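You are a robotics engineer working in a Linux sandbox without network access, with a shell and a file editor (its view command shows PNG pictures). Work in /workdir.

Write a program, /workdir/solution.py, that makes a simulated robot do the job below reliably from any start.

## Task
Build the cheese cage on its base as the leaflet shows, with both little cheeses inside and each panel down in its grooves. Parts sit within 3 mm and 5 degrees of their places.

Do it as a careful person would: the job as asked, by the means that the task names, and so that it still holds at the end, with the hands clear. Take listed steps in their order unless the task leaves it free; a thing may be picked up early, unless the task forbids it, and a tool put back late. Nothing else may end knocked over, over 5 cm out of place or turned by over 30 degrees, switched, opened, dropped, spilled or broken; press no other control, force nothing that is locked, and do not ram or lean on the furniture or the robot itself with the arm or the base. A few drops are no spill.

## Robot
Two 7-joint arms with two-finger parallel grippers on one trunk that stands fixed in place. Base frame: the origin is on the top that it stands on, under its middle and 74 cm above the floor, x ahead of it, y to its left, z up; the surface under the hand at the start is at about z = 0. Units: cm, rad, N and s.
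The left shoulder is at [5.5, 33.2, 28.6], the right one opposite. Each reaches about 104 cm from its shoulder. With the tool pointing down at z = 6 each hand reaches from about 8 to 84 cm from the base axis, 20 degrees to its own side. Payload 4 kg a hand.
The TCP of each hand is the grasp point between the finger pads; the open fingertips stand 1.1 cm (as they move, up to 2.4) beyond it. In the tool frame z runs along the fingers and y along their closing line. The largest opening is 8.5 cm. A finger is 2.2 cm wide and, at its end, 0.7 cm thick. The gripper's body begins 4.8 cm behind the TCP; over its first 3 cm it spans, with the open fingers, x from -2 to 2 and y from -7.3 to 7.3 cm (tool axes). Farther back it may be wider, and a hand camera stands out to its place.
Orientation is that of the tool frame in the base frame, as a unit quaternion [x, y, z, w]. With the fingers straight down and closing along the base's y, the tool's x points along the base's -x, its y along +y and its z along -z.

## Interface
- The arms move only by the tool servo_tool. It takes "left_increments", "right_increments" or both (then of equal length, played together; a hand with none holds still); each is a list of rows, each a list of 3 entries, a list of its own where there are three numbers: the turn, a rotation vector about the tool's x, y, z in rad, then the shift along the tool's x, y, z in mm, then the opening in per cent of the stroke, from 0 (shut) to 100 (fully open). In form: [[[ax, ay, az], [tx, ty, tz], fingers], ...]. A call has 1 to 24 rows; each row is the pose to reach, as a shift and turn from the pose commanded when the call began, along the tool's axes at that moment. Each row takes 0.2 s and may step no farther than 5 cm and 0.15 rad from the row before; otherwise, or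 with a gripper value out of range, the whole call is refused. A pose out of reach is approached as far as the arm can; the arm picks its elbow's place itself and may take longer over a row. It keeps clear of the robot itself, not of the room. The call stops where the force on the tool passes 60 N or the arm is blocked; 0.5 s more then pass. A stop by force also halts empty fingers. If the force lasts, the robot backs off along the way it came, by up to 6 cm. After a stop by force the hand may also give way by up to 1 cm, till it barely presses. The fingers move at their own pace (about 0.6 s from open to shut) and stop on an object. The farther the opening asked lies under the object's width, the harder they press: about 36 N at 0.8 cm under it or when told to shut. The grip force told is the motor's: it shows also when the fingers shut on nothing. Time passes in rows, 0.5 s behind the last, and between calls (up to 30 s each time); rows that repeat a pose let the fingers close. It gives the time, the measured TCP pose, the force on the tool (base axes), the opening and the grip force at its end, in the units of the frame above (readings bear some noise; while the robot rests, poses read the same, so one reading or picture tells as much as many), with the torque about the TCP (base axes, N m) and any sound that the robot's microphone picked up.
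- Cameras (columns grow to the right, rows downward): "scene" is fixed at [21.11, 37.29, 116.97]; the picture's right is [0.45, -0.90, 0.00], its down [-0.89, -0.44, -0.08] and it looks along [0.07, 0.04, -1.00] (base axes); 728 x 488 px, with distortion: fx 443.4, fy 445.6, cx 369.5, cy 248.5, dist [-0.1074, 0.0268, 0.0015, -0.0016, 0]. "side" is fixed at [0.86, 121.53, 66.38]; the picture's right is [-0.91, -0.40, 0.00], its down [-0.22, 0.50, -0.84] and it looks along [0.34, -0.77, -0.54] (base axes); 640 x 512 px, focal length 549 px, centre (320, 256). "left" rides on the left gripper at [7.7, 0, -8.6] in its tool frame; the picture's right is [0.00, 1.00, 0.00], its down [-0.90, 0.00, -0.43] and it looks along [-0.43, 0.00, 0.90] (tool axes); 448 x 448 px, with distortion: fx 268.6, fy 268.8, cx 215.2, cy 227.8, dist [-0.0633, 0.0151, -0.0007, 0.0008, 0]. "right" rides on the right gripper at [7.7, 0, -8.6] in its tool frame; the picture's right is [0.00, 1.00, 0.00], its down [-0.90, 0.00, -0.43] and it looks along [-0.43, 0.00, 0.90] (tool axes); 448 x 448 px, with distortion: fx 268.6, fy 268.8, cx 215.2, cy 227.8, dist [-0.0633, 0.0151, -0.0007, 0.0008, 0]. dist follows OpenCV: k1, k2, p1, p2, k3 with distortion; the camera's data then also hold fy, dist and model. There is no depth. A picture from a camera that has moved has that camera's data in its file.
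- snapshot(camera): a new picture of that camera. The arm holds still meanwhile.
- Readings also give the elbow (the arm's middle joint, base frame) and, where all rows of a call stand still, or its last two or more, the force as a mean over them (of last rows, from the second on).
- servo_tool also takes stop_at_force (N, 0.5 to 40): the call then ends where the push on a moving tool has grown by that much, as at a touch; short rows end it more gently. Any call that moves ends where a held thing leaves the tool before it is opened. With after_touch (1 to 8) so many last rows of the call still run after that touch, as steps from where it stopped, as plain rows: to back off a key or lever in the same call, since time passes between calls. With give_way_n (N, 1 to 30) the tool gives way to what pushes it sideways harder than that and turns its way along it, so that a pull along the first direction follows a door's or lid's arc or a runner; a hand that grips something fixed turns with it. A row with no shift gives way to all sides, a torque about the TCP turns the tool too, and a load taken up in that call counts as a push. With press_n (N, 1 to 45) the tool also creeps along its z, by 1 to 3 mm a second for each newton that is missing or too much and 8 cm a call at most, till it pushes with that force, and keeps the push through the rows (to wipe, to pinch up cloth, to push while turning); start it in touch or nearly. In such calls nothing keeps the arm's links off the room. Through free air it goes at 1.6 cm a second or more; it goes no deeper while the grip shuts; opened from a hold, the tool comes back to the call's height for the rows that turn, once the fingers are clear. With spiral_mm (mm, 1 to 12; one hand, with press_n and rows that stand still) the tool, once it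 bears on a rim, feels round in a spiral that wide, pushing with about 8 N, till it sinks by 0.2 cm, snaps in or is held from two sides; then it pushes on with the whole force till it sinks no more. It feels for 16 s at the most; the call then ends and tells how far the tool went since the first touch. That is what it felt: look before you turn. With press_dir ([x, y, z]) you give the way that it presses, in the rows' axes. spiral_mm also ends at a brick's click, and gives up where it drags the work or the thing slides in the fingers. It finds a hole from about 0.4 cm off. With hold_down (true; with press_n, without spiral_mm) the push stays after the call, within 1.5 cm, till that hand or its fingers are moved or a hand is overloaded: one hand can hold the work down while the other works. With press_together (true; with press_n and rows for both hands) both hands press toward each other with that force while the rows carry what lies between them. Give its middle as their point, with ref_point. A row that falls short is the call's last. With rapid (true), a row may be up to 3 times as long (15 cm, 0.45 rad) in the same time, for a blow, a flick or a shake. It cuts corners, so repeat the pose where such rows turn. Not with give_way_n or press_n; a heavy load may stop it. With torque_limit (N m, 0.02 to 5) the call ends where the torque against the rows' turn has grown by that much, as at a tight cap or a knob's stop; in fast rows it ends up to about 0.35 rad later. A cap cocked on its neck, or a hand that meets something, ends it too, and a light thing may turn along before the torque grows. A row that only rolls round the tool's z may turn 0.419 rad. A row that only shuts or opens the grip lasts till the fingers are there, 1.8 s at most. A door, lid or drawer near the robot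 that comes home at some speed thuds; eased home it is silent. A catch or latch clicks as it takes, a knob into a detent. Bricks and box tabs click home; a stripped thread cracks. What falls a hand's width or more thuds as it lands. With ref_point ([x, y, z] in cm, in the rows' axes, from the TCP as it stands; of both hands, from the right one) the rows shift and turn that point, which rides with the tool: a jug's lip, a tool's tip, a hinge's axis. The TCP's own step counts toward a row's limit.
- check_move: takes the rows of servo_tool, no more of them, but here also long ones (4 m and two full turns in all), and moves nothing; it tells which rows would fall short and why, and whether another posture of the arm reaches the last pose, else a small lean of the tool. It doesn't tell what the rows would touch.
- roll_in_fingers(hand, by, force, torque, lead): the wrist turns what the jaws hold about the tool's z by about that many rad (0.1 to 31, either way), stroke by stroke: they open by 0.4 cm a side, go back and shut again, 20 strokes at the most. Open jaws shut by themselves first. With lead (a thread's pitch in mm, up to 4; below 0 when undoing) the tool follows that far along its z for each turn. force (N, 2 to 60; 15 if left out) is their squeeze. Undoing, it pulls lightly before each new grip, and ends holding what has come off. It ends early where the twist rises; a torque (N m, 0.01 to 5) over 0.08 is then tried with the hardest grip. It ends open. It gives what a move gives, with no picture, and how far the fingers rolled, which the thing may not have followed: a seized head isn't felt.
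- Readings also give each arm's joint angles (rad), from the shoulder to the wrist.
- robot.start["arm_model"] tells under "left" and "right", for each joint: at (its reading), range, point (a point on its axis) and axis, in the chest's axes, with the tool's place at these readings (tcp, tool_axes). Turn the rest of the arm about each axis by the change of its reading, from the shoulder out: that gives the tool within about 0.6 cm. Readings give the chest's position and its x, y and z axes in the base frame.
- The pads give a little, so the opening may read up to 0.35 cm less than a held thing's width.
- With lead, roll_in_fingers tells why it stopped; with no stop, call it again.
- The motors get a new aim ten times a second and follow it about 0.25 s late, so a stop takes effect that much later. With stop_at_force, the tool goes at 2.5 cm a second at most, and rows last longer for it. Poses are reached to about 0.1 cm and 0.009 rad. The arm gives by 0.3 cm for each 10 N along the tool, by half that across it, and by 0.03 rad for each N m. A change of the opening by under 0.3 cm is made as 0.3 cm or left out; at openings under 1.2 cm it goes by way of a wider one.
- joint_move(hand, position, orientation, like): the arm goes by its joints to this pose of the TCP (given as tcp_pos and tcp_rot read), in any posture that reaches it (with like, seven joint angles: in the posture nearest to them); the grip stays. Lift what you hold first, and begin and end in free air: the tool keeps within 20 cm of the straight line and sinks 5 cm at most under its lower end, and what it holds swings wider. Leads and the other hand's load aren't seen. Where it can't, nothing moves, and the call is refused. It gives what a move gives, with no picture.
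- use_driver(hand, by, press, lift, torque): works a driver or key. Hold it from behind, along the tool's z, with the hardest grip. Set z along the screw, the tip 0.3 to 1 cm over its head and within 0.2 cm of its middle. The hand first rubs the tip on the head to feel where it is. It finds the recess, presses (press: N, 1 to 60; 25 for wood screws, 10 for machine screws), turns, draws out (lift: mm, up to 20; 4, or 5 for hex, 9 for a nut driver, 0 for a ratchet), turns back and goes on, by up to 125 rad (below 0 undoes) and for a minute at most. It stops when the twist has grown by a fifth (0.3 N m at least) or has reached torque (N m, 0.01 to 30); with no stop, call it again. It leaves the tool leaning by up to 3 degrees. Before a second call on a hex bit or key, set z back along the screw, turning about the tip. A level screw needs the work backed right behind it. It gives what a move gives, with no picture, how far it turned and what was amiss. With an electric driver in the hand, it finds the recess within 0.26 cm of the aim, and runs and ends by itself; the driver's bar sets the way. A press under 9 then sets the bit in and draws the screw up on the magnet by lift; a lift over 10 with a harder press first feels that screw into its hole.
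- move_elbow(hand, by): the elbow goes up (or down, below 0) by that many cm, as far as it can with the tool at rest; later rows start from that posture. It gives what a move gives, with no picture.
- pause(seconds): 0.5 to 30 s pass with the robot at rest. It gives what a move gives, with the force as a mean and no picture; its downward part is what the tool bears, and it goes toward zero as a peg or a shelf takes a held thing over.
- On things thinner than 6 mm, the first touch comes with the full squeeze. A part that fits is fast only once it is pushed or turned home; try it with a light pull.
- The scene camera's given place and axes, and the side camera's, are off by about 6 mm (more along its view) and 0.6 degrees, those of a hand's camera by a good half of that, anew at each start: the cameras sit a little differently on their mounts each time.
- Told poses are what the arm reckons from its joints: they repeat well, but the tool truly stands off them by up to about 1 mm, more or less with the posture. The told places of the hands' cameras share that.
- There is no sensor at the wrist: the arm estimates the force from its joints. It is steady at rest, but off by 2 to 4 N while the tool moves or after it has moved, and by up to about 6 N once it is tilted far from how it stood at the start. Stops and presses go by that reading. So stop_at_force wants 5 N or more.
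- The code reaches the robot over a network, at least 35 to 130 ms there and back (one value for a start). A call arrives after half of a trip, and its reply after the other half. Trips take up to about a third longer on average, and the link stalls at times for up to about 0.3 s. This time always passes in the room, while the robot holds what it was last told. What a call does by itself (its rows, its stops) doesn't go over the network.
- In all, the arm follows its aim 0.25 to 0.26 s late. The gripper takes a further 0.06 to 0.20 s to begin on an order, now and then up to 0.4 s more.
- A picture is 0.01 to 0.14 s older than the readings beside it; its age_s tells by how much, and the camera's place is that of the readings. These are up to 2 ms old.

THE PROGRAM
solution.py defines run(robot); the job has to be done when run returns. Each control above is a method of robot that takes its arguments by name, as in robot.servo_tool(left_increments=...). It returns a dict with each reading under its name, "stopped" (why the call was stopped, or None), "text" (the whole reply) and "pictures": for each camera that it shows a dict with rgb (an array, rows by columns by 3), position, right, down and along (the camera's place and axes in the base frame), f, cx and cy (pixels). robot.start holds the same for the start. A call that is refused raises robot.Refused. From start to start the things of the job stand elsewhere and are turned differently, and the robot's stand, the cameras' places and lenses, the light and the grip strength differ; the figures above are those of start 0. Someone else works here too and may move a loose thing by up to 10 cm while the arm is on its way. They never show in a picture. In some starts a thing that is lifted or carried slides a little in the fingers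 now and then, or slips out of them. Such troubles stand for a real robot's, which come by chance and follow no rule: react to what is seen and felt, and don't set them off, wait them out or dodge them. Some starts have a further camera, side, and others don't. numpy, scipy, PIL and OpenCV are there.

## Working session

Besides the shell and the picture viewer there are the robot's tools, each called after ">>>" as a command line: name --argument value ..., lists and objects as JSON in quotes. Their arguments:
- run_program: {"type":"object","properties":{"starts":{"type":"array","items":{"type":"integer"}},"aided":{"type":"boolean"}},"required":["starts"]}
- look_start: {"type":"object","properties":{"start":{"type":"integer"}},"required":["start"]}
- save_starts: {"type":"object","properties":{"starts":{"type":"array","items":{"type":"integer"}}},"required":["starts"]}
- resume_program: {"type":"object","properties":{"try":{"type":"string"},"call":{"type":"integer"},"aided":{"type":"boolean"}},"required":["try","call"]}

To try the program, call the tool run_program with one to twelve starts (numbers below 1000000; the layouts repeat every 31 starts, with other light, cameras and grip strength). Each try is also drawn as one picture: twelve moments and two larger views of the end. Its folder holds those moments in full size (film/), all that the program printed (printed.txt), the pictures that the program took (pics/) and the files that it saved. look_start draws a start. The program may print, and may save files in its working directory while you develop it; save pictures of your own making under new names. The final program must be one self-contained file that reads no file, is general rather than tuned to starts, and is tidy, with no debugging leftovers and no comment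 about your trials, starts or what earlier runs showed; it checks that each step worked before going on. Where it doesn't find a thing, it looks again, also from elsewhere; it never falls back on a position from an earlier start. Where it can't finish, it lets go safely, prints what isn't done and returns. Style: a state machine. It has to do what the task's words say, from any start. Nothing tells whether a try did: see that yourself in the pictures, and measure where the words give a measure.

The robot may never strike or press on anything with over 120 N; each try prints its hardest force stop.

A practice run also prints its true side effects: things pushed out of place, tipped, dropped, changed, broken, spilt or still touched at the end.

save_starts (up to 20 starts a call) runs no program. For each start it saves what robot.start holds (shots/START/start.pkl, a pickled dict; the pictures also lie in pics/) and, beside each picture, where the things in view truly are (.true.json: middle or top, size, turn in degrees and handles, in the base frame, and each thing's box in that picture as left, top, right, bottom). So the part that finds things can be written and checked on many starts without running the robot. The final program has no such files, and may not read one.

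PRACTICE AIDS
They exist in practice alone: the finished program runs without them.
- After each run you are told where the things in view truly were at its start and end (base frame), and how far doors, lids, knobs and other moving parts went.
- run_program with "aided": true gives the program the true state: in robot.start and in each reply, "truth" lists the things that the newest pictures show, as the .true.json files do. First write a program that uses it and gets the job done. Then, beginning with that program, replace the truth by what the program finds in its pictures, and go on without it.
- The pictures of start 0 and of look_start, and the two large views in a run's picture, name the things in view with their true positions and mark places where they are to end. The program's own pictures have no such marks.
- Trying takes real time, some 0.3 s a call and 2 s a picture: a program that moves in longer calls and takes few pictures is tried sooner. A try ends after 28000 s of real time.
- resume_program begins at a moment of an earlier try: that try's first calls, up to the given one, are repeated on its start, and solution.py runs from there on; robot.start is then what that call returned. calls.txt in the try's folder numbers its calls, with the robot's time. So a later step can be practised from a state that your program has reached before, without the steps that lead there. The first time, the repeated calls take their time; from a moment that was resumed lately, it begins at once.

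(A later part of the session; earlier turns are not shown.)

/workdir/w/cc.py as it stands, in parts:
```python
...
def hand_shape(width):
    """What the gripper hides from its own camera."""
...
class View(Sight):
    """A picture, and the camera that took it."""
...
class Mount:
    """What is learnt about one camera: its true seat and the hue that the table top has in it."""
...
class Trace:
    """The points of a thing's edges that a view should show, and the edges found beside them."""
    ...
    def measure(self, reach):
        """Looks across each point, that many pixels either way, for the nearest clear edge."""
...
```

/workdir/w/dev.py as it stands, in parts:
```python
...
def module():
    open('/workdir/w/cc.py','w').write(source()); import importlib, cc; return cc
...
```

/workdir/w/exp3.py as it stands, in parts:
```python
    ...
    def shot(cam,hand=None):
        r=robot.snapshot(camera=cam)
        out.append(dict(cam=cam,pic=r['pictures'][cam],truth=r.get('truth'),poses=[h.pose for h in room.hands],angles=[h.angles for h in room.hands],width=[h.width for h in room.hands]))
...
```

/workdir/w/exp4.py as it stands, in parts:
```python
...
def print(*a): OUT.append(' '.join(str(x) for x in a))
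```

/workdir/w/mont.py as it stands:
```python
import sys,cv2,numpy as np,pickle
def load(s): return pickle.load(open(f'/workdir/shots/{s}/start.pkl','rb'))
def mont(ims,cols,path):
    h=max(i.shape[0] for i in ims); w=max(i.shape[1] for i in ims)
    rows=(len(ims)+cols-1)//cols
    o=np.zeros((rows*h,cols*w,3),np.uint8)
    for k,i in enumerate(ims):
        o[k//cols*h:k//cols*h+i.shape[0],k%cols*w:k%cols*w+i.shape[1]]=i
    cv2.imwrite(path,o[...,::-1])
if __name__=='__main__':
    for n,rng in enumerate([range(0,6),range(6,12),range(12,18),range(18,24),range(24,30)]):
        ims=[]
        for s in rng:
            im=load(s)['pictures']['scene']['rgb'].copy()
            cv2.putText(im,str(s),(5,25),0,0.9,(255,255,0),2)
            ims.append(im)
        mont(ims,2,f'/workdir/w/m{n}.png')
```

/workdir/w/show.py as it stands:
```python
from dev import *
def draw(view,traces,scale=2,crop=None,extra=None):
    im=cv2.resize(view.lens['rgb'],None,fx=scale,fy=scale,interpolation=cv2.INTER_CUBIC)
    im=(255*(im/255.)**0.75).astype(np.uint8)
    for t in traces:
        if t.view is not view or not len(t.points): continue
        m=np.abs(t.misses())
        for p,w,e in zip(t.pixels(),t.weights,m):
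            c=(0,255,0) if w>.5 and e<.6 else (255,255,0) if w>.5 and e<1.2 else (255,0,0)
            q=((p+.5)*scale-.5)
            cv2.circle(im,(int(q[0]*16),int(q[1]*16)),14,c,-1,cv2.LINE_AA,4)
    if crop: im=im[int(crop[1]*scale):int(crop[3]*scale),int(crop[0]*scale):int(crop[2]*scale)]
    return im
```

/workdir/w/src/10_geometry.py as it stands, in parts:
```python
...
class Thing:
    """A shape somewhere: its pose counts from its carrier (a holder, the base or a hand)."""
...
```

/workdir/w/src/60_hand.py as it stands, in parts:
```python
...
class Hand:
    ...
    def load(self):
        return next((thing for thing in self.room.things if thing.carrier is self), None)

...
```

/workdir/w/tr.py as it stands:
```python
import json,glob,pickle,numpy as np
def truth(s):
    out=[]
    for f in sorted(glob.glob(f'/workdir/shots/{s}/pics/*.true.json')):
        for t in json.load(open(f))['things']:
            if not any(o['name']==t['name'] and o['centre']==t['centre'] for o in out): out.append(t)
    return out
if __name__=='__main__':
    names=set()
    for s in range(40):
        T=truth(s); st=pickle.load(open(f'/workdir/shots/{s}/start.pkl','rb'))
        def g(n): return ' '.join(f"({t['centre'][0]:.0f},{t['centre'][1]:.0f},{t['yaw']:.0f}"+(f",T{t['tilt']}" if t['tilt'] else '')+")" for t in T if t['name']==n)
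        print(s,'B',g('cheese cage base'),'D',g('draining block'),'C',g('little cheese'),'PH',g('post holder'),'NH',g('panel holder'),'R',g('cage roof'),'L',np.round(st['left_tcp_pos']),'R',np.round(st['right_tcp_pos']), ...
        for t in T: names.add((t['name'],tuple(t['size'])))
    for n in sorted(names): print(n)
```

>>> run_program --starts '[124,128]' --aided true

```text
start 124: the program ran to its end; ended at 963 s after 593 calls; force stops 0; side effects: none; picture: runs/012_start124/film.png
truly, at the start (base frame, cm): cheese cage base middle [27.1, 42.6, 1.6], turned -176.0 degrees; grooved post middle [18.4, 73.5, 6.6], turned -84.0 degrees; grooved post middle [19.1, 67.6, 6.6], turned -84.0 degrees; grooved post middle [19.7, 61.6, 6.6], turned -84.0 degrees; grooved post middle [20.3, 55.6, 6.6], turned -84.0 degrees; draining block middle [33.0, 74.7, 0.9], turned 108.0 degrees; little cheese middle [44.1, 19.7, 1.1], turned 76.0 degrees; little cheese middle [16.6, 2.1, 1.5], turned -36.0 degrees; long gauze panel middle [25.1, 13.0, 5.6], turned -15.0 degrees; long gauze panel middle [26.3, 17.3, 5.6], turned -15.0 degrees; short gauze panel middle [27.4, 21.5, 5.6], turned -15.0 degrees; short gauze panel middle [28.6, 25.7, 5.6], turned -15.0 degrees; cage roof middle [53.9, 68.3, 2.7], turned -104.0 degrees; post holder middle [19.4, 64.6, 1.2], turned -84.0 degrees; panel holder middle [26.9, 19.4, 1.1], turned -15.0 degrees; oak stave middle [31.3, -19.3, 5.2], turned -90.0 degrees
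truly, at the end (base frame, cm): cheese cage base middle [27.1, 42.6, 1.6], turned -176.0 degrees; grooved post middle [34.2, 48.5, 6.8], turned -176.0 degrees; grooved post middle [34.9, 37.6, 6.8], turned 94.0 degrees; grooved post middle [20.0, 36.5, 6.8], turned 4.0 degrees; grooved post middle [19.2, 47.6, 6.8], turned -86.0 degrees; draining block middle [27.1, 42.5, 3.5], turned -176.0 degrees; little cheese middle [30.2, 42.8, 4.9], turned 65.0 degrees; little cheese middle [24.5, 42.3, 4.9], turned -11.0 degrees; long gauze panel middle [16.0, 69.1, 2.7], turned 39.0 degrees; long gauze panel middle [26.3, 17.3, 5.6], turned -15.0 degrees; short gauze panel middle [27.4, 21.5, 5.6], turned -15.0 degrees; short gauze panel middle [28.6, 25.7, 5.6], turned -15.0 degrees; cage roof middle [53.9, 68.3, 2.7], turned -104.0 degrees; post holder middle [19.4, 64.6, 1.2], turned -84.0 degrees
placed 7 troubles 8 cpu 44 | ?? call 122 little cheese [24.3, 42.3, 7.4] -16.0 5 err [-0.17 -0.04 -0.5 ] HELD | grasp: the post holder is not where it was | ?? call 200 grooved post [19.7, 61.6, 6.6] -84.0 0 err [-14.69  13.24  -0.14] | ?? call 200 grooved post [20.3, 55.6, 6.6] -84.0 0 err [-14.09   7.24  -0.14] | ?? call 274 grooved post [20.2, 35.7, 10.8] 3.0 8 err [-0.05 -0.86  0.13] HELD | ?? call 329 long gauze panel [27.8, 47.8, 21.0] 3.0 13 err [0.98 0.01 1.22] HELD | ?? call 339 long gauze panel [29.0, 47.9, 21.8] 3.0 31 err [2.11 0.07 2.15] HELD | ?? call 349 long gauze panel [28.9, 48.0, 23.1] 3.0 42 err [1.88 0.15 3.4 ] HELD | ?? call 359 long gauze panel [27.5, 47.8, 22.4] 3.0 32 err [0.65 0.09 2.65] HELD | ?? call 367 long gauze panel [28.0, 47.8, 23.3] 3.0 20 err [1.09 0.11 3.53] HELD | ?? call 373 long gauze panel [28.3, 47.8, 24.1] 3.0 11 err [1.39 0.16 4.28] HELD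 | ?? call 381 long gauze panel [27.

start 128: the program ran to its end; ended at 797 s after 439 calls; force stops 0; side effects: none; picture: runs/012_start128/film.png
truly, at the start (base frame, cm): cheese cage base middle [43.4, -2.9, 1.6], turned 109.0 degrees; grooved post middle [11.2, -14.1, 6.6], turned -27.0 degrees; grooved post middle [16.5, -16.8, 6.6], turned -27.0 degrees; grooved post middle [21.9, -19.6, 6.6], turned -27.0 degrees; grooved post middle [27.2, -22.4, 6.6], turned -27.0 degrees; draining block middle [16.3, -4.9, 0.9], turned -4.0 degrees; little cheese middle [83.0, -14.1, 1.5], turned -171.0 degrees; little cheese middle [83.3, 4.7, 1.1], turned 0.0 degrees; long gauze panel middle [72.6, -5.2, 5.6], turned 91.0 degrees; long gauze panel middle [68.2, -5.3, 5.6], turned 91.0 degrees; short gauze panel middle [63.8, -5.4, 5.6], turned 91.0 degrees; short gauze panel middle [59.4, -5.5, 5.6], turned 91.0 degrees; cage roof middle [15.1, 14.8, 2.7], turned 9.0 degrees; leaflet middle [58.4, 24.1, 13.3], turned 8.0 degrees; panel holder middle [66.0, -5.4, 1.1], turned 91.0 degrees; post holder middle [19.2, -18.2, 1.2], turned -27.0 degrees
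truly, at the end (base frame, cm): cheese cage base middle [43.4, -2.9, 1.6], turned 109.0 degrees; grooved post middle [11.2, -14.1, 6.6], turned -27.0 degrees; grooved post middle [16.5, -16.8, 6.6], turned -27.0 degrees; grooved post middle [21.9, -19.6, 6.6], turned -27.0 degrees; grooved post middle [27.2, -22.4, 6.6], turned -27.0 degrees; draining block middle [43.4, -2.9, 3.5], turned -71.0 degrees; little cheese middle [83.0, -14.1, 1.5], turned -171.0 degrees; little cheese middle [83.3, 4.7, 1.1], turned 0.0 degrees; long gauze panel middle [72.6, -5.2, 5.6], turned 91.0 degrees; long gauze panel middle [68.2, -5.3, 5.6], turned 91.0 degrees; short gauze panel middle [63.8, -5.4, 5.6], turned 91.0 degrees; short gauze panel middle [59.4, -5.5, 5.6], turned 91.0 degrees; cage roof middle [15.1, 14.8, 2.7], turned 9.0 degrees; small beech board middle [88.2, -10.1, 0.4], turned -13.0 degrees; panel holder middle [66.0, -5.4, 1.1], turned 91.0 degrees; oak stave middle [104.3, -13.3, 5.2], turned 0.0 degrees
placed 1 troubles 8 cpu 50 | ?? call 60 draining block [13.4, -0.3, 0.9] 1.0 0 err [-2.88  4.56  0.  ] | grasp: the draining block is not where it was | inspect: the cheese is not where it was | ?? call 138 little cheese [83.0, -14.1, 1.5] -171.0 13 err [ -0.46 -18.9    0.45] | grasp: the cheese is not where it was | approach: the cheese is not where it was | approach: the cheese is not where it was | approach: the cheese is not where it was | approach: the cheese is not where it was | approach: the cheese is not where it was
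```

```bash
cd /workdir; grep -n -v '^\[\(choose\|lift\|carry\|release\|insert\)' runs/012_start124/log.txt | cut -c1-170 | sed -n 1,175p | grep -v "^[0-9]*:\[\(approach\|grasp\|verify\|align\)\]" | grep -v "lifted\|  at "
```

```text
1:[survey]  call 0
2:  find roof 0.89+0.71 [54.06 68.02  2.65] 75 t0
3:  find draining block 0.89+0.91 [33.35 74.84  0.9 ] 108 t0
4:  find base 0.86+0.80 0.64+0.49 [27.15 42.63  1.3 ] 4 t0
5:  find post holder 0.81+0.75 0.81+0.86 [19.47 64.75  1.2 ] -84 t0
6:  find panel holder 0.83+0.76 0.83+0.50 0.83+0.90 0.83+0.51 [27.17 19.31  1.1 ] -15 t0
7:  find cheese 0.82+0.86 0.61+0.72 [44.52 19.62  1.05] 0 t0
8:  find cheese 0.61+0.72 0.41+0.73 [16.5   1.74  1.05] -0 t0
10:  plan left draining block [33.35 74.84  0.9 ] 108 t0 cost 1.05 lean 0.30
11:[calibrate] draining block call 36
12:  mount left [ 0.38  0.27  0.66  0.68 -0.86  1.08] (0.86 1088) 4 [27.24 42.5   1.3 ] 3 t0
14:  plan left draining block [33.35 74.84  0.9 ] 108 t0 cost 0.41 lean 0.30
16:  sight (0.88 258)
19:  sight (0.87 352)
21:  shut 5.80 [ 1.8  0.4 -2. ] None
26:  held 5.80 (0.90 335) [-0.1   0.09  0.38 -0.    0.05  0.01] base (0.72 189) [-0.   -0.03 -0.  ]
28:  down [-0.01 -0.02  0.28] [ 0.6  0.7 -2.8] True 5.80
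31:  verify (0.99 222) [-0.    0.01 -0.02  0.    0.   -0.  ] base (0.91 333) [-0.06 -0.04 -0.  ] (0.99 222)
33:  plan left cheese [44.52 19.62  1.05] 0 t0 cost 0.34 lean 0.20
34:[inspect] cheese call 66
35:  cheese 0.71 [44.24 19.63  1.18] -120 t4
37:  plan left cheese [44.24 19.63  1.18] -120 t4 cost -0.18 lean 0.20
39:  sight (0.89 59)
42:  sight (0.57 86)
44:  shut 4.43 [ 1.  -0.1  0. ] None
49:  held 4.43 (0.72 83) [-0.15  0.05  0.35 -0.   -0.09  0.  ] base (0.89 579) [-0.04  0.04  0.  ]
51:  down [-0.03 -0.01 -0.16] [ 0.7 -0.9  0.1] True 4.43
54:  verify (0.88 42) [-0.13  0.12 -0.01 -0.   -0.   -0.  ] base (0.95 278) [ 0.03 -0.03  0.  ] (0.97 212) (0.87 42)
56:  plan left cheese [16.5   1.74  1.05] -0 t0 cost 1.50 lean 0.60
57:[inspect] cheese call 95
58:  cheese 0.86 [16.62  1.91  1.55] 178 t13
60:  plan left cheese [16.62  1.91  1.55] 178 t13 cost 0.51 lean 0.40
62:  sight (0.97 43)
65:  sight (0.68 80)
67:  shut 4.53 [1.7 0.2 0.5] None
72:  held 4.53 (0.82 64) [ 0.52 -0.03 -0.23  0.   -0.21  0.  ] base (0.91 356) [0.09 0.08 0.  ]
74:  down [-0.01 -0.02  0.67] [ 0.9  1.  -0.3] True 4.53
76:   ?? call 122 little cheese [24.3, 42.3, 7.4] -16.0 5 err [-0.17 -0.04 -0.5 ] HELD
77:  held 4.53 (0.79 62) [ 0.08 -0.04 -0.05  0.   -0.09  0.  ] base (0.91 265) [ 0.05 -0.04  0.  ]
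79:  down [-0.03 -0.03  0.73] [ 1.6 -1.2  0.1] True 4.53
81:  held 4.53 (0.79 64) [-0.17  0.01  0.27 -0.    0.15 -0.  ] base (0.93 267) [-0.02 -0.01  0.  ]
83:  down [ 0.01 -0.    0.26] [1.6 0.6 1.8] True 4.50
86:  verify (0.65 41) [-0.1  -0.04  0.    0.   -0.   -0.  ] base (0.95 272) [-0.04  0.03 -0.  ] (0.97 186) (0.49 38) (0.63 41)
88:  plan left post [18.55 73.7   6.55] -84 t0 cost 0.28 lean 0.00
90:  sight (0.94 361)
91:  part (0.91 75)
94:  sight (0.89 348)
95:  part (0.87 128)
97:  shut 2.60 [ 1.6 -1.  -2.6] None
102:  held 2.60 (0.96 111) [-0.03  0.11  0.3   0.    0.    0.  ] base (0.91 324) [-0.16  0.1  -0.  ]
104:  down [-0.    0.03 -0.13] [-0.9  1.2  1.1] True 2.60
107:  verify (0.95 153) [-0.08 -0.09 -0.01  0.    0.01 -0.01] base (0.95 238) [ 0.09 -0.17 -0.  ] (0.94 187) (0.75 42) (0.37 34) (0.95 153)
109:  plan left post [19.12 67.44  6.55] -85 t0 cost 0.30 lean 0.00
111:  sight (0.94 318)
112:  part (0.93 74)
115:  sight (0.88 363)
116:  part (0.88 128)
118:  shut 2.60 [ 0.2 -0.1  1.4] None
123:  held 2.60 (0.84 105) [ 0.09 -0.02  0.07  0.    0.05 -0.  ] base (0.85 493) [0.13 0.18 0.  ]
125:  down [-0.07 -0.03 -0.1 ] [ 2.3 -0.8  0.2] True 2.60
128:  verify (0.90 112) [ 0.04  0.02 -0.   -0.    0.   -0.  ] base (0.98 230) [-0.09 -0.2   0.  ] (0.95 166) (0.70 33) (0.57 30) (0.86 159) (0.90 112)
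130:  plan left post [20.28 55.51  6.55] -85 t0 cost 0.53 lean 0.45
132:  sight (0.95 258)
133:  part (0.98 62)
136:  sight (0.53 281)
137:grasp: the post holder is not where it was
138:[recover] post call 195
139:[survey] post call 198
140:   ?? call 200 grooved post [19.7, 61.6, 6.6] -84.0 0 err [-14.69  13.24  -0.14] 
141:   ?? call 200 grooved post [20.3, 55.6, 6.6] -84.0 0 err [-14.09   7.24  -0.14] 
142:  still roof 0.88 0.53
143:  still base 0.91 0.28
144:  still panel holder 0.90 0.19
145:  find post holder 0.84+0.52 0.84+0.87 [19.47 64.61  1.2 ] -85 t0
147:  plan left post [20.26 55.64  6.55] -85 t0 cost 0.49 lean 0.45
149:  sight (0.95 256)
150:  part (0.97 62)
153:  sight (0.58 283)
154:  part (0.88 74)
156:  shut 2.60 [ 0.  -0.6  0.2] None
161:  held 2.60 (0.73 112) [-0.39  0.02  0.22 -0.    0.06  0.  ] base (0.80 731) [ 0.02 -0.08 -0.  ]
163:  down [-0.17  0.07  0.06] [-1.   0.1 -1.3] True 2.60
166:  verify (0.85 118) [-0.09 -0.07  0.    0.   -0.   -0.  ] base (0.94 223) [-0.02  0.13  0.  ] (0.94 122) (0.99 27) (0.80 25) (0.83 92) (0.83 117) (0.85 118)
168:  plan left post [19.93 61.33  6.55] -85 t0 cost 2.37 lean 0.75
170:  sight (0.86 259)
171:  part (0.92 89)
174:  sight (0.70 176)
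175:  part (0.37 69)
177:  shut 2.60 [ 2.1 -0.5 -1. ] None
182:  held 2.60 (0.80 81) [-0.05 -0.03  0.03 -0.   -0.15 -0.  ] base (0.79 174) [ 0.08 -0.01  0.  ]
184:  down [0.01 0.03 1.56] [2.5 2.5 0.3] True 2.60
186:   ?? call 274 grooved post [20.2, 35.7, 10.8] 3.0 8 err [-0.05 -0.86  0.13] HELD
187:  held 2.60 (0.92 69) [ 0.04  0.    0.33 -0.    0.12  0.  ] base (0.84 137) [-0.    0.02 -0.  ]
189:  down [-0.06  0.05  1.12] [ 1.5 -0.2 -1.2] True 2.60
191:  held 2.60 (0.91 67) [-0.01 -0.02  0.02 -0.    0.   -0.  ] base (0.82 210) [ 0.05 -0.07  0.  ]
193:  down [-0.04 -0.06  1.35] [ 1.2 -0.2 -0.8] True 2.60
195:  held 2.60 (0.90 68) [-0.    0.01 -0.02  0.   -0.    0.  ] base (0.81 186) [ 0.01  0.02 -0.  ]
197:  down [-0.09  0.08 -0.36] [ 0.3  0.3 -0.7] True 2.60
200:  verify (0.96 113) [-0.09 -0.06  0.    0.   -0.   -0.  ] base (0.84 109) [-0.05  0.14 -0.  ] (0.92 171) (0.89 28) (0.65 29) (0.86 92) (0.51 128) (0.82 62) (0.94 114)
202:  plan left long panel [25.42 12.95  5.6 ] -15 t0 cost 0.44 lean 0.15
204:  sight (0.88 610)
205:  part (0.62 108)
208:  sight (0.72 486)
209:  part (0.71 164)
211:  shut 0.59 [-0.4  1.4 -0.7] None
216:  held 0.59 (0.54 116) [-0.18 -0.02  1.1  -0.   -0.14 -0.  ] base (0.87 768) [-0.14 -0.19 -0.  ]
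218:  down [0.19 0.04 7.94] [ 0.  -0.1 -2.1] True 0.59
220:   ?? call 329 long gauze panel [27.8, 47.8, 21.0] 3.0 13 err [0.98 0.01 1.22] HELD
221:  held 0.59 (0.45 116) [-0.36  0.01  0.33  0.    0.1   0.  ] base (0.87 663) [-0.02  0.03 -0.  ]
223:  down [-0.05  0.03  6.11] [ 1.1 -0.3  0.8] True 0.59
```

View /workdir/runs/012_start124/film.png

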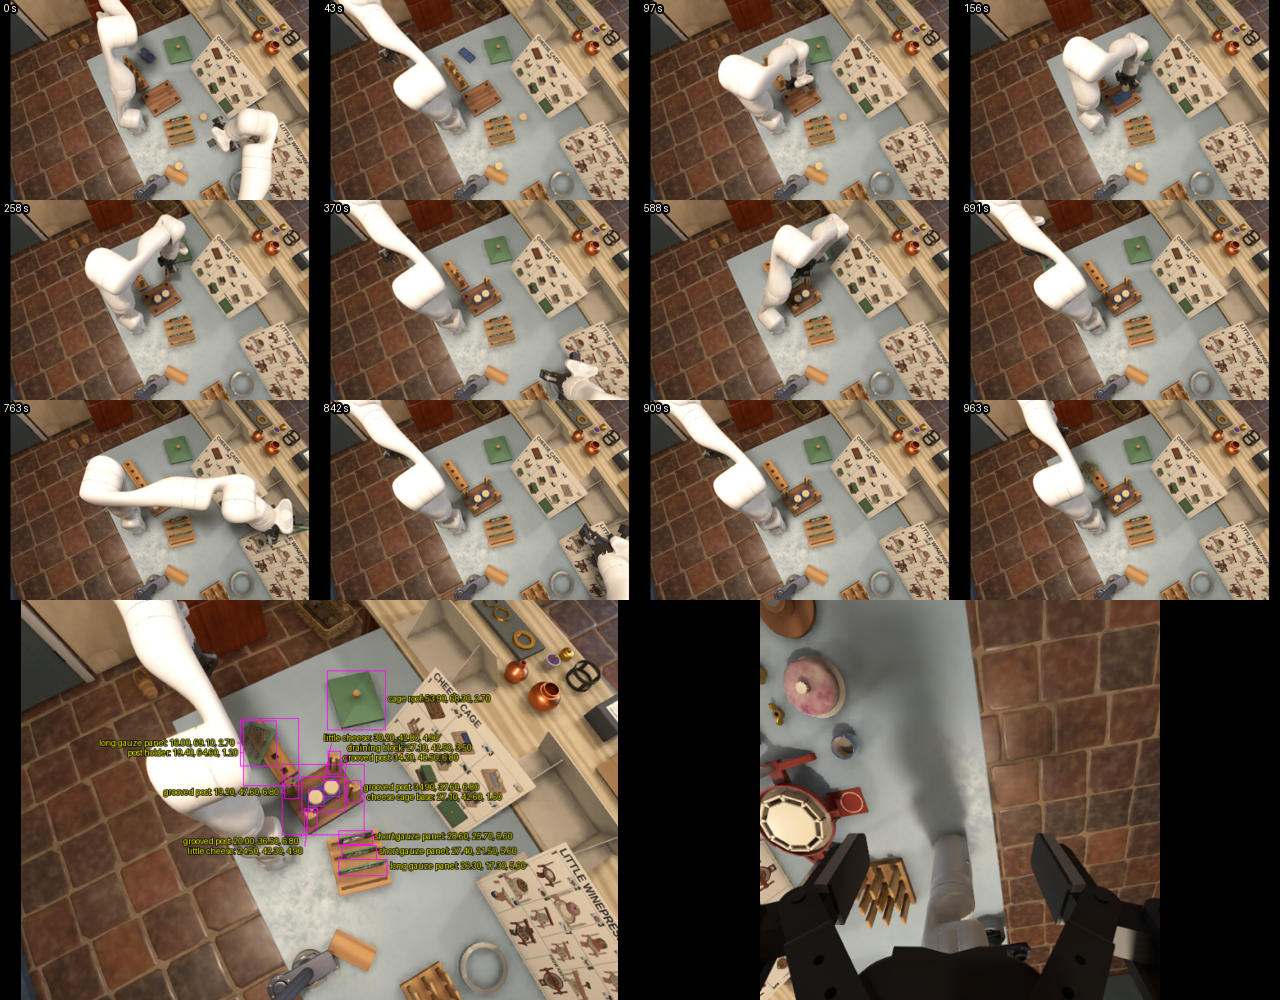

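```bash
cd /workdir/w; cat >> dev.py <<'E'
def shots(run):
    return pickle.load(open(f'/workdir/runs/{run}/out.pkl','rb'))
def NAMES(C): return {'cheese cage base': C.BASE, 'grooved post': C.POST, 'draining block': C.BLOCK, 'little cheese': C.CHEESE, 'long gauze panel': C.LONG_PANEL, 'short gauze panel': C.SHORT_PANEL, 'cage roof': C.ROOF, 'post holder': C.POST_HOLDER, 'panel holder': C.PANEL_HOLDER}
def replay(C,d,n,mount=None):
    """view and believed things at the snapshot with call number >= n"""
    s=next(s for s in d['shots'] if s['n']>=n); k={'left':0,'right':1}.get(s['cam'])
    if mount is None:
        mount=C.Mount()
        if k is not None: mount.local,mount.table_hue=s['mounts'][k]
    v=C.View(s['pic'],mount,[] if k is None else [C.Thing('g',C.hand_shape(round(s['width'][k],1)),s['poses'][k])]); v.shot=s; v.tool=None if k is None else s['poses'][k]
    T=[]
    for name,kind,pose,held in s['things']:
        t=C.Thing(name,NAMES(C)[kind],pose); t.held=held; T.append(t)
    return v,T
E
cat > t12.py <<'E'
from dev import *
from show import draw
C=module(); d=shots(sys.argv[1]); ims=[]
for n in sys.argv[2].split(','):
    v,T=replay(C,d,int(n)); 
    if len(sys.argv)>3:
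        nxt=next(s for s in d['shots'] if s['n']>=int(sys.argv[3])); v2,T=replay(C,d,nxt['n']); v.mount=v2.mount
    tr=[C.Trace(v,t,T).measure(3) for t in T]
    im=draw(v,tr,scale=1.5); cv2.putText(im,str(v.shot['n']),(5,25),0,.8,(255,255,0),2); ims.append(im)
mont(ims,2,'a.png')
E
python3 - <<'E'
from dev import *
d=shots('012_start124'); print([s['n'] for s in d['shots']])
E
grep -n -v "^  \|^\[" ../runs/012_start124/log.txt | cut -c1-150; python3 t12.py 012_start124 37,41,44,47 50
```

```text
[6, 8, 10, 12, 14, 16, 18, 19, 23, 25, 27, 29, 31, 33, 34, 38, 40, 42, 44, 47, 50, 57, 66, 69, 73, 76, 79, 86, 95, 98, 101, 106, 110, 117, 122, 127, 138, 141, 146, 153, 166, 169, 172, 179, 189, 192, 195, 200, 202, 204, 206, 208, 210, 212, 213, 217, 219, 221, 223, 225, 227, 228, 234, 237, 244, 253, 257, 260, 268, 274, 283, 291, 304, 308, 315, 322, 329, 339, 349, 359, 367, 373, 381, 389, 399, 405, 414, 424, 432, 434, 436, 438, 440, 442, 444, 445, 449, 451, 453, 455, 457, 459, 460, 464, 466, 468, 470, 472, 474, 476, 477, 481, 483, 485, 487, 489, 491, 492, 496, 498, 500, 502, 504, 506, 508, 509, 513, 515, 517, 519, 521, 523, 524, 528, 530, 532, 534, 536, 538, 540, 541, 545, 547, 549, 551, 553, 555, 556, 560, 562, 564, 566, 568, 570, 572, 573, 577, 579, 581, 583, 585, 587, 588, 592]
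137:grasp: the post holder is not where it was
279:insert: the long panel won't go down
295:carry: the left hand can't reach there
310:carry: the left hand can't reach there
322:carry: the left hand can't reach there
333:carry: the left hand can't reach there
344:carry: the left hand can't reach there
349:survey: the left arm stopped (left hand): the held thing left the tool; the commanded pose is now the measured one
```

View /workdir/w/a.png

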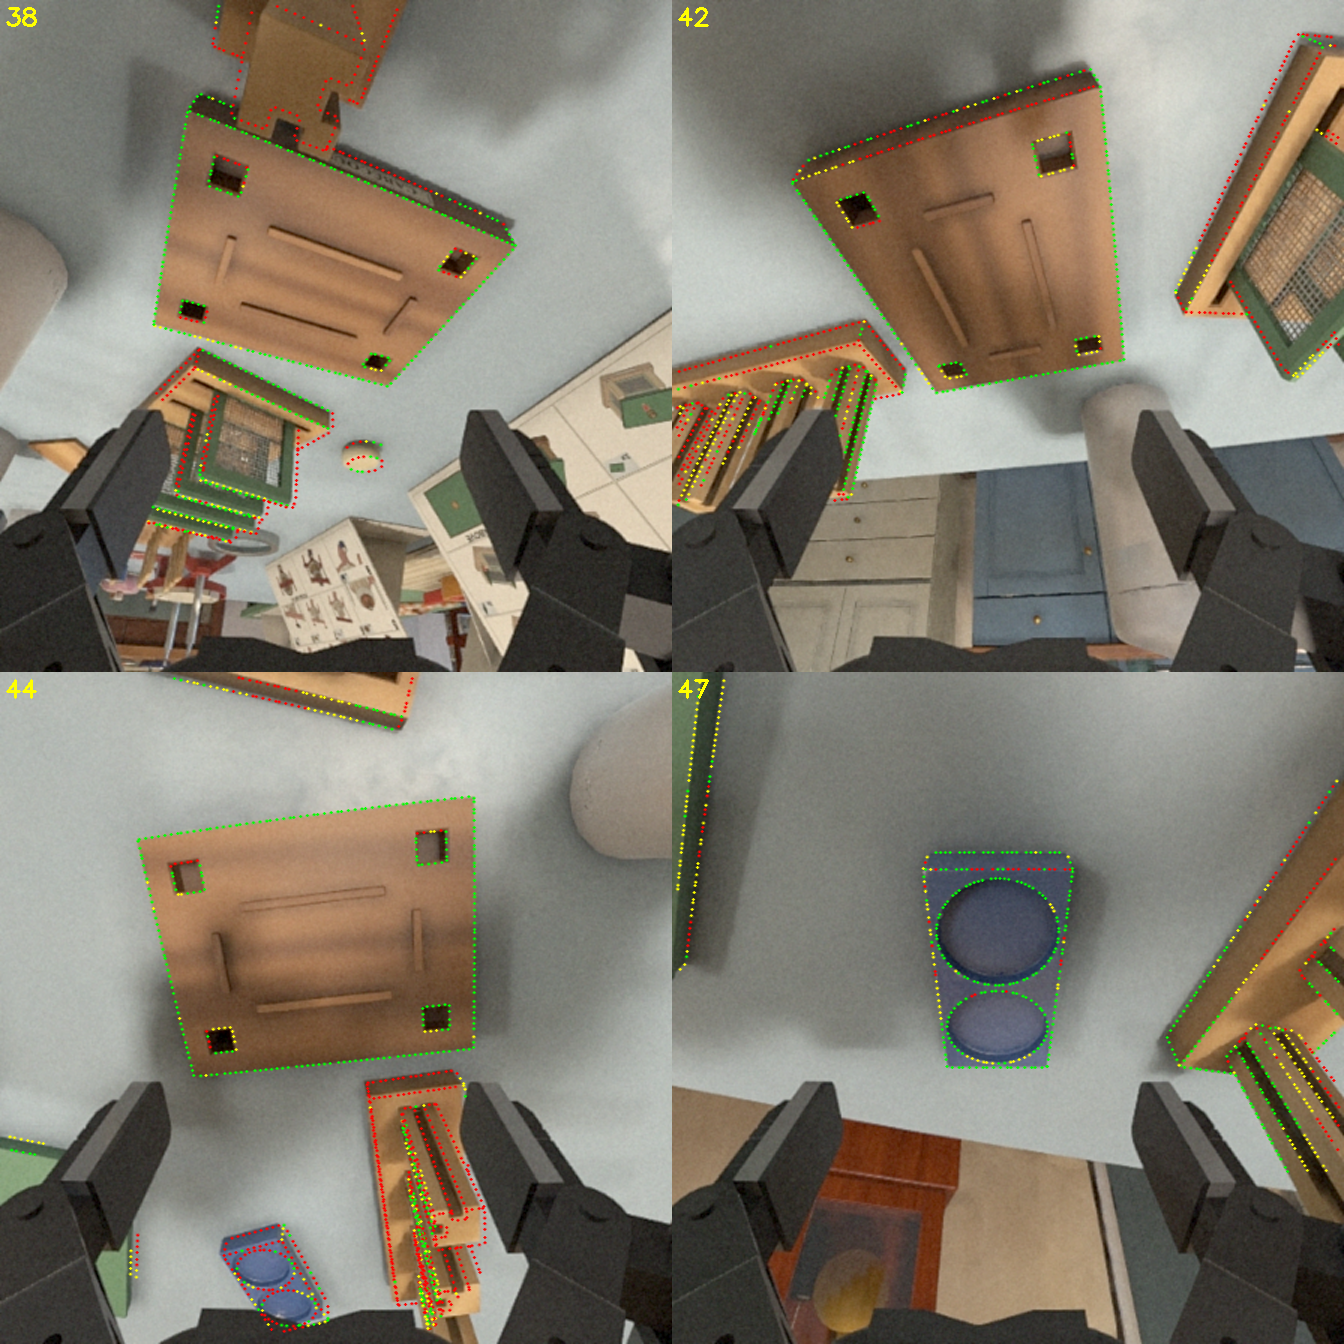

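```bash
cd /workdir/w; wc -l src/*; cat src/10_geometry.py src/15_log.py src/20_shapes.py
```

```text
  178 src/10_geometry.py
   11 src/15_log.py
   72 src/20_shapes.py
  149 src/30_arm.py
  254 src/40_vision.py
  189 src/50_finding.py
  260 src/60_hand.py
  466 src/70_job.py
 1579 total
"""Builds the cheese cage: draining block, cheeses, posts, long panels, short panels, roof.

Things are found by their colours, measured by fitting their edges in the hand cameras'
pictures, and put in place one by one by a state machine (class Job).
Units are cm, rad and N; poses are 4 x 4 matrices in the robot's base frame.
"""
import functools
import itertools
import math

import cv2
import numpy as np
from scipy.ndimage import distance_transform_edt, map_coordinates
from scipy.spatial import ConvexHull, cKDTree
from scipy.spatial.transform import Rotation

# ----------------------------------------------------------------------------- geometry

X, Y, Z = np.eye(3)
HALVES, QUARTERS, ALL_ROUND = (np.arange(parts) * 2 * math.pi / parts for parts in (2, 4, 24))


def shift(*offset):
    """The pose that shifts by the offset (one vector, an array of them, or x, y, z)."""
    offset = np.asarray(offset[0] if len(offset) == 1 else offset, float)
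    pose = np.tile(np.eye(4), offset.shape[:-1] + (1, 1))
    pose[..., :3, 3] = offset
    return pose


def turn(axis, angle):
    """The pose that turns about the x, y or z axis by the angle (or an array of angles)."""
    k = int(np.argmax(axis))
    i, j = (k + 1) % 3, (k + 2) % 3
    pose = np.tile(np.eye(4), np.shape(angle) + (1, 1))
    pose[..., i, i] = pose[..., j, j] = np.cos(angle)
    pose[..., j, i] = np.sin(angle)
    pose[..., i, j] = -np.sin(angle)
    return pose


def screw(motion):
    """The pose for a shift (first three numbers) and a rotation vector (last three)."""
    pose = shift(motion[:3])
    pose[:3, :3] = cv2.Rodrigues(np.array(motion[3:], float))[0]
    return pose


def unscrew(pose):
    return np.r_[pose[:3, 3], Rotation.from_matrix(pose[:3, :3]).as_rotvec()]


def inverse(pose):
    return np.linalg.inv(pose)


def move(pose, points):
    """The points as the pose (or each of an array of poses) carries them."""
    if pose.ndim == 2:
        return points @ pose[:3, :3].T + pose[:3, 3]
    return points @ np.swapaxes(pose[..., :3, :3], -1, -2) + pose[..., None, :3, 3]


def standing(x, y, yaw, z=0.0):
    return shift(x, y, z) @ turn(Z, yaw)


def yaw_of(pose):
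    return math.atan2(pose[1, 0], pose[0, 0])


def tilt_of(pose):
    return math.acos(np.clip(pose[2, 2], -1, 1))


def wrap(angle, period=2 * math.pi):
    return (angle + period / 2) % period - period / 2


def length(vectors):
    return np.linalg.norm(vectors, axis=-1)


def unit(vectors):
    return vectors / np.maximum(length(vectors), 1e-9)[..., None]


def rectangle(half_x, half_y, z, x=0.0, y=0.0):
    return np.array([[x + a * half_x, y + b * half_y, z]
                     for a, b in ((1, 1), (-1, 1), (-1, -1), (1, -1))])


def circle(radius, z, x=0.0, sides=32):
    angles = np.arange(sides) * 2 * math.pi / sides
    return np.c_[x + radius * np.cos(angles), radius * np.sin(angles), np.full(sides, z)]


def outline(corners):
    """The edges round a polygon."""
    return list(zip(corners, np.roll(corners, -1, axis=0)))


def prism_edges(lower, upper):
    return outline(lower) + outline(upper) + list(zip(lower, upper))


class Solid:
    """A convex body, given by its corners."""

    def __init__(self, *corners):
        self.corners = np.vstack(corners)
        planes = ConvexHull(self.corners).equations
        planes = planes[np.unique(planes.round(4) + 0.0, axis=0, return_index=True)[1]]
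        self.normals, self.offsets = planes[:, :3], planes[:, 3]
        self.middle = (self.corners.min(0) + self.corners.max(0)) / 2
        self.half = np.ptp(self.corners, axis=0) / 2

    def distance(self, points):
        """How far the points lie outside at least; below 0 inside."""
        beyond = length(np.maximum(np.abs(points - self.middle) - self.half, 0))
        planes = (points @ self.normals.T + self.offsets).max(-1)
        return np.where(planes > 0, np.maximum(planes, beyond), planes)

    def hit(self, eye, points, grow=0.0):
        """Where the rays from the eye (0) through the points (1) enter; inf where they miss."""
        height = self.normals @ eye + self.offsets - grow
        rate = (points - eye) @ self.normals.T
        cut = -height / np.where(np.abs(rate) < 1e-9, 1e-9, rate)
        enter = np.where(rate <= -1e-9, cut, 0).max(-1)
        leave = np.where(rate > -1e-9, cut, np.inf).min(-1)
        return np.where(enter < leave, enter, np.inf)


class Shape:
    """A part's model: its colour, its convex bodies and points along the edges that show."""

    def __init__(self, colour, solids, edges, step=0.2):
        self.colour, self.solids = colour, solids
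        points, tangents = [], []
        for start, end in edges:
            count = max(1, round(length(end - start) / step))
            points.append(start + np.outer((np.arange(count) + 0.5) / count, end - start))
            tangents.append(np.tile(unit(end - start), (count, 1)))
        self.points, self.tangents = np.vstack(points), np.vstack(tangents)
        self.corners = np.vstack([solid.corners for solid in solids])
        self.middle = (self.corners.min(0) + self.corners.max(0)) / 2
        self.radius = length(self.corners - self.middle).max()


class Thing:
    """A shape somewhere: its pose counts from its carrier (a holder, the base or a hand)."""

    def __init__(self, name, shape, local=None, carrier=None):
        self.name, self.shape, self.local, self.carrier = name, shape, local, carrier
        self.pivot = np.eye(4)

    @property
    def pose(self):
        return self.local if self.carrier is None else self.carrier.pose @ self.local

    @property
    def middle(self):
        return move(self.pose, self.shape.middle)

    def hand_to(self, carrier):
        pose = self.pose
        self.carrier = carrier
        self.local = pose if carrier is None else inverse(carrier.pose) @ pose

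    def distance(self, points):
        points = move(inverse(self.pose), points)
        return np.min([solid.distance(points) for solid in self.shape.solids], axis=0)

    def hit(self, eye, points, grow=0.0):
        back = inverse(self.pose)
        eye, points = move(back, eye), move(back, points)
        return np.min([solid.hit(eye, points, grow) for solid in self.shape.solids], axis=0)



def log(*args):
    print(*[("%.2f" % a if isinstance(a, (float, np.floating)) else "(%.2f %d)" % a if isinstance(a, tuple) else a) for a in args])


def where(thing):
    return "%s %.0f t%.0f" % (thing.middle.round(2), math.degrees(yaw_of(thing.pose)), math.degrees(tilt_of(thing.pose)))


np.set_printoptions(precision=2, suppress=True, linewidth=170)

# ----------------------------------------------------------------------------- the kit
# Each part's frame lies in the middle of the face that it rests on, z up.

BASE_TOP = 2.6
SOCKET = (7.43, 5.43)
BLOCK_TOP = 1.8
DISH_X, DISH_FLOOR = 2.85, 1.25
CHEESE_RADIUS, CHEESE_TOP = 2.4, 2.1
POST_HALF, POST_TOP, TENON = 1.3, 10.0, 1.7
PANEL_TOP = 9.9
ROOF_RIM, KNOB_TOP = 1.0, 5.3


def box(half_x, half_y, low, high, x=0.0, y=0.0):
    return rectangle(half_x, half_y, low, x, y), rectangle(half_x, half_y, high, x, y)


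def base_shape(top=BASE_TOP, sx=SOCKET[0], sy=SOCKET[1], mouth=0.9):
    plate = box(10, 8, 0, top)
    edges = prism_edges(*plate)
    for a, b in itertools.product((1, -1), repeat=2):
        edges += outline(rectangle(mouth, mouth, top, a * sx, b * sy))
    return Shape("wood", [Solid(*plate)], edges)


def block_shape():
    body = box(5.9, 2.92, 0, BLOCK_TOP)
    dishes = outline(circle(2.68, BLOCK_TOP, DISH_X)) + outline(circle(2.68, BLOCK_TOP, -DISH_X))
    return Shape("blue", [Solid(*body)], prism_edges(*body) + dishes)


def cheese_shape(bevel=0.27):
    rings = [circle(CHEESE_RADIUS - bevel, 0), circle(CHEESE_RADIUS, bevel),
             circle(CHEESE_RADIUS, CHEESE_TOP - bevel), circle(CHEESE_RADIUS - bevel, CHEESE_TOP)]
    return Shape("cream", [Solid(*rings)], outline(rings[1]) + outline(rings[3]))


def post_shape(groove=0.38, depth=0.6):
    """The grooves face +x and +y."""
    h, floor = POST_HALF, POST_HALF - depth
    plan = [(-h, -h), (h, -h), (h, -groove), (floor, -groove), (floor, groove), (h, groove), (h, h),
            (groove, h), (groove, floor), (-groove, floor), (-groove, h), (-h, h)]
    lower, upper = (np.c_[plan, np.full(len(plan), z)] for z in (0, POST_TOP))
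    body = box(h, h, 0, POST_TOP)
    sides = [(a, b) for a, b in zip(lower, upper) if np.abs(a).max() == h]
    return Shape("wood", [Solid(*body), Solid(*box(0.8, 0.8, -TENON, 0))],
                 outline(body[0]) + outline(upper) + sides)


def panel_shape(half, frame=1.2):
    body = box(half, 0.3, 0.8, PANEL_TOP - 0.8)
    ends = box(half - 0.15, 0.19, 0, PANEL_TOP)
    return Shape("green", [Solid(*body, *ends)], outline(ends[0]) + outline(ends[1]) + list(zip(*body))
                 + list(zip(body[1], ends[1])) + list(zip(body[0], ends[0])))


def roof_shape(eaves=1.45, ridge=2.9):
    skirt = box(9.7, 7.7, 0, eaves)
    knob = circle(1.3, ridge, sides=12), circle(1.3, KNOB_TOP, sides=12)
    return Shape("green", [Solid(*skirt, rectangle(3.7, 1.7, ridge)), Solid(*knob)], prism_edges(*skirt))


def holder_shape(half_x, half_y, top):
    body = box(half_x, half_y, 0, top)
    return Shape("wood", [Solid(*body)], prism_edges(*body))


BASE, BLOCK, CHEESE, POST, ROOF = base_shape(), block_shape(), cheese_shape(), post_shape(), roof_shape()
LONG_PANEL, SHORT_PANEL = panel_shape(6.7), panel_shape(4.7)
POST_HOLDER, PANEL_HOLDER = holder_shape(11.5, 3.5, 2.4), holder_shape(8, 8.5, 2.2)
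```

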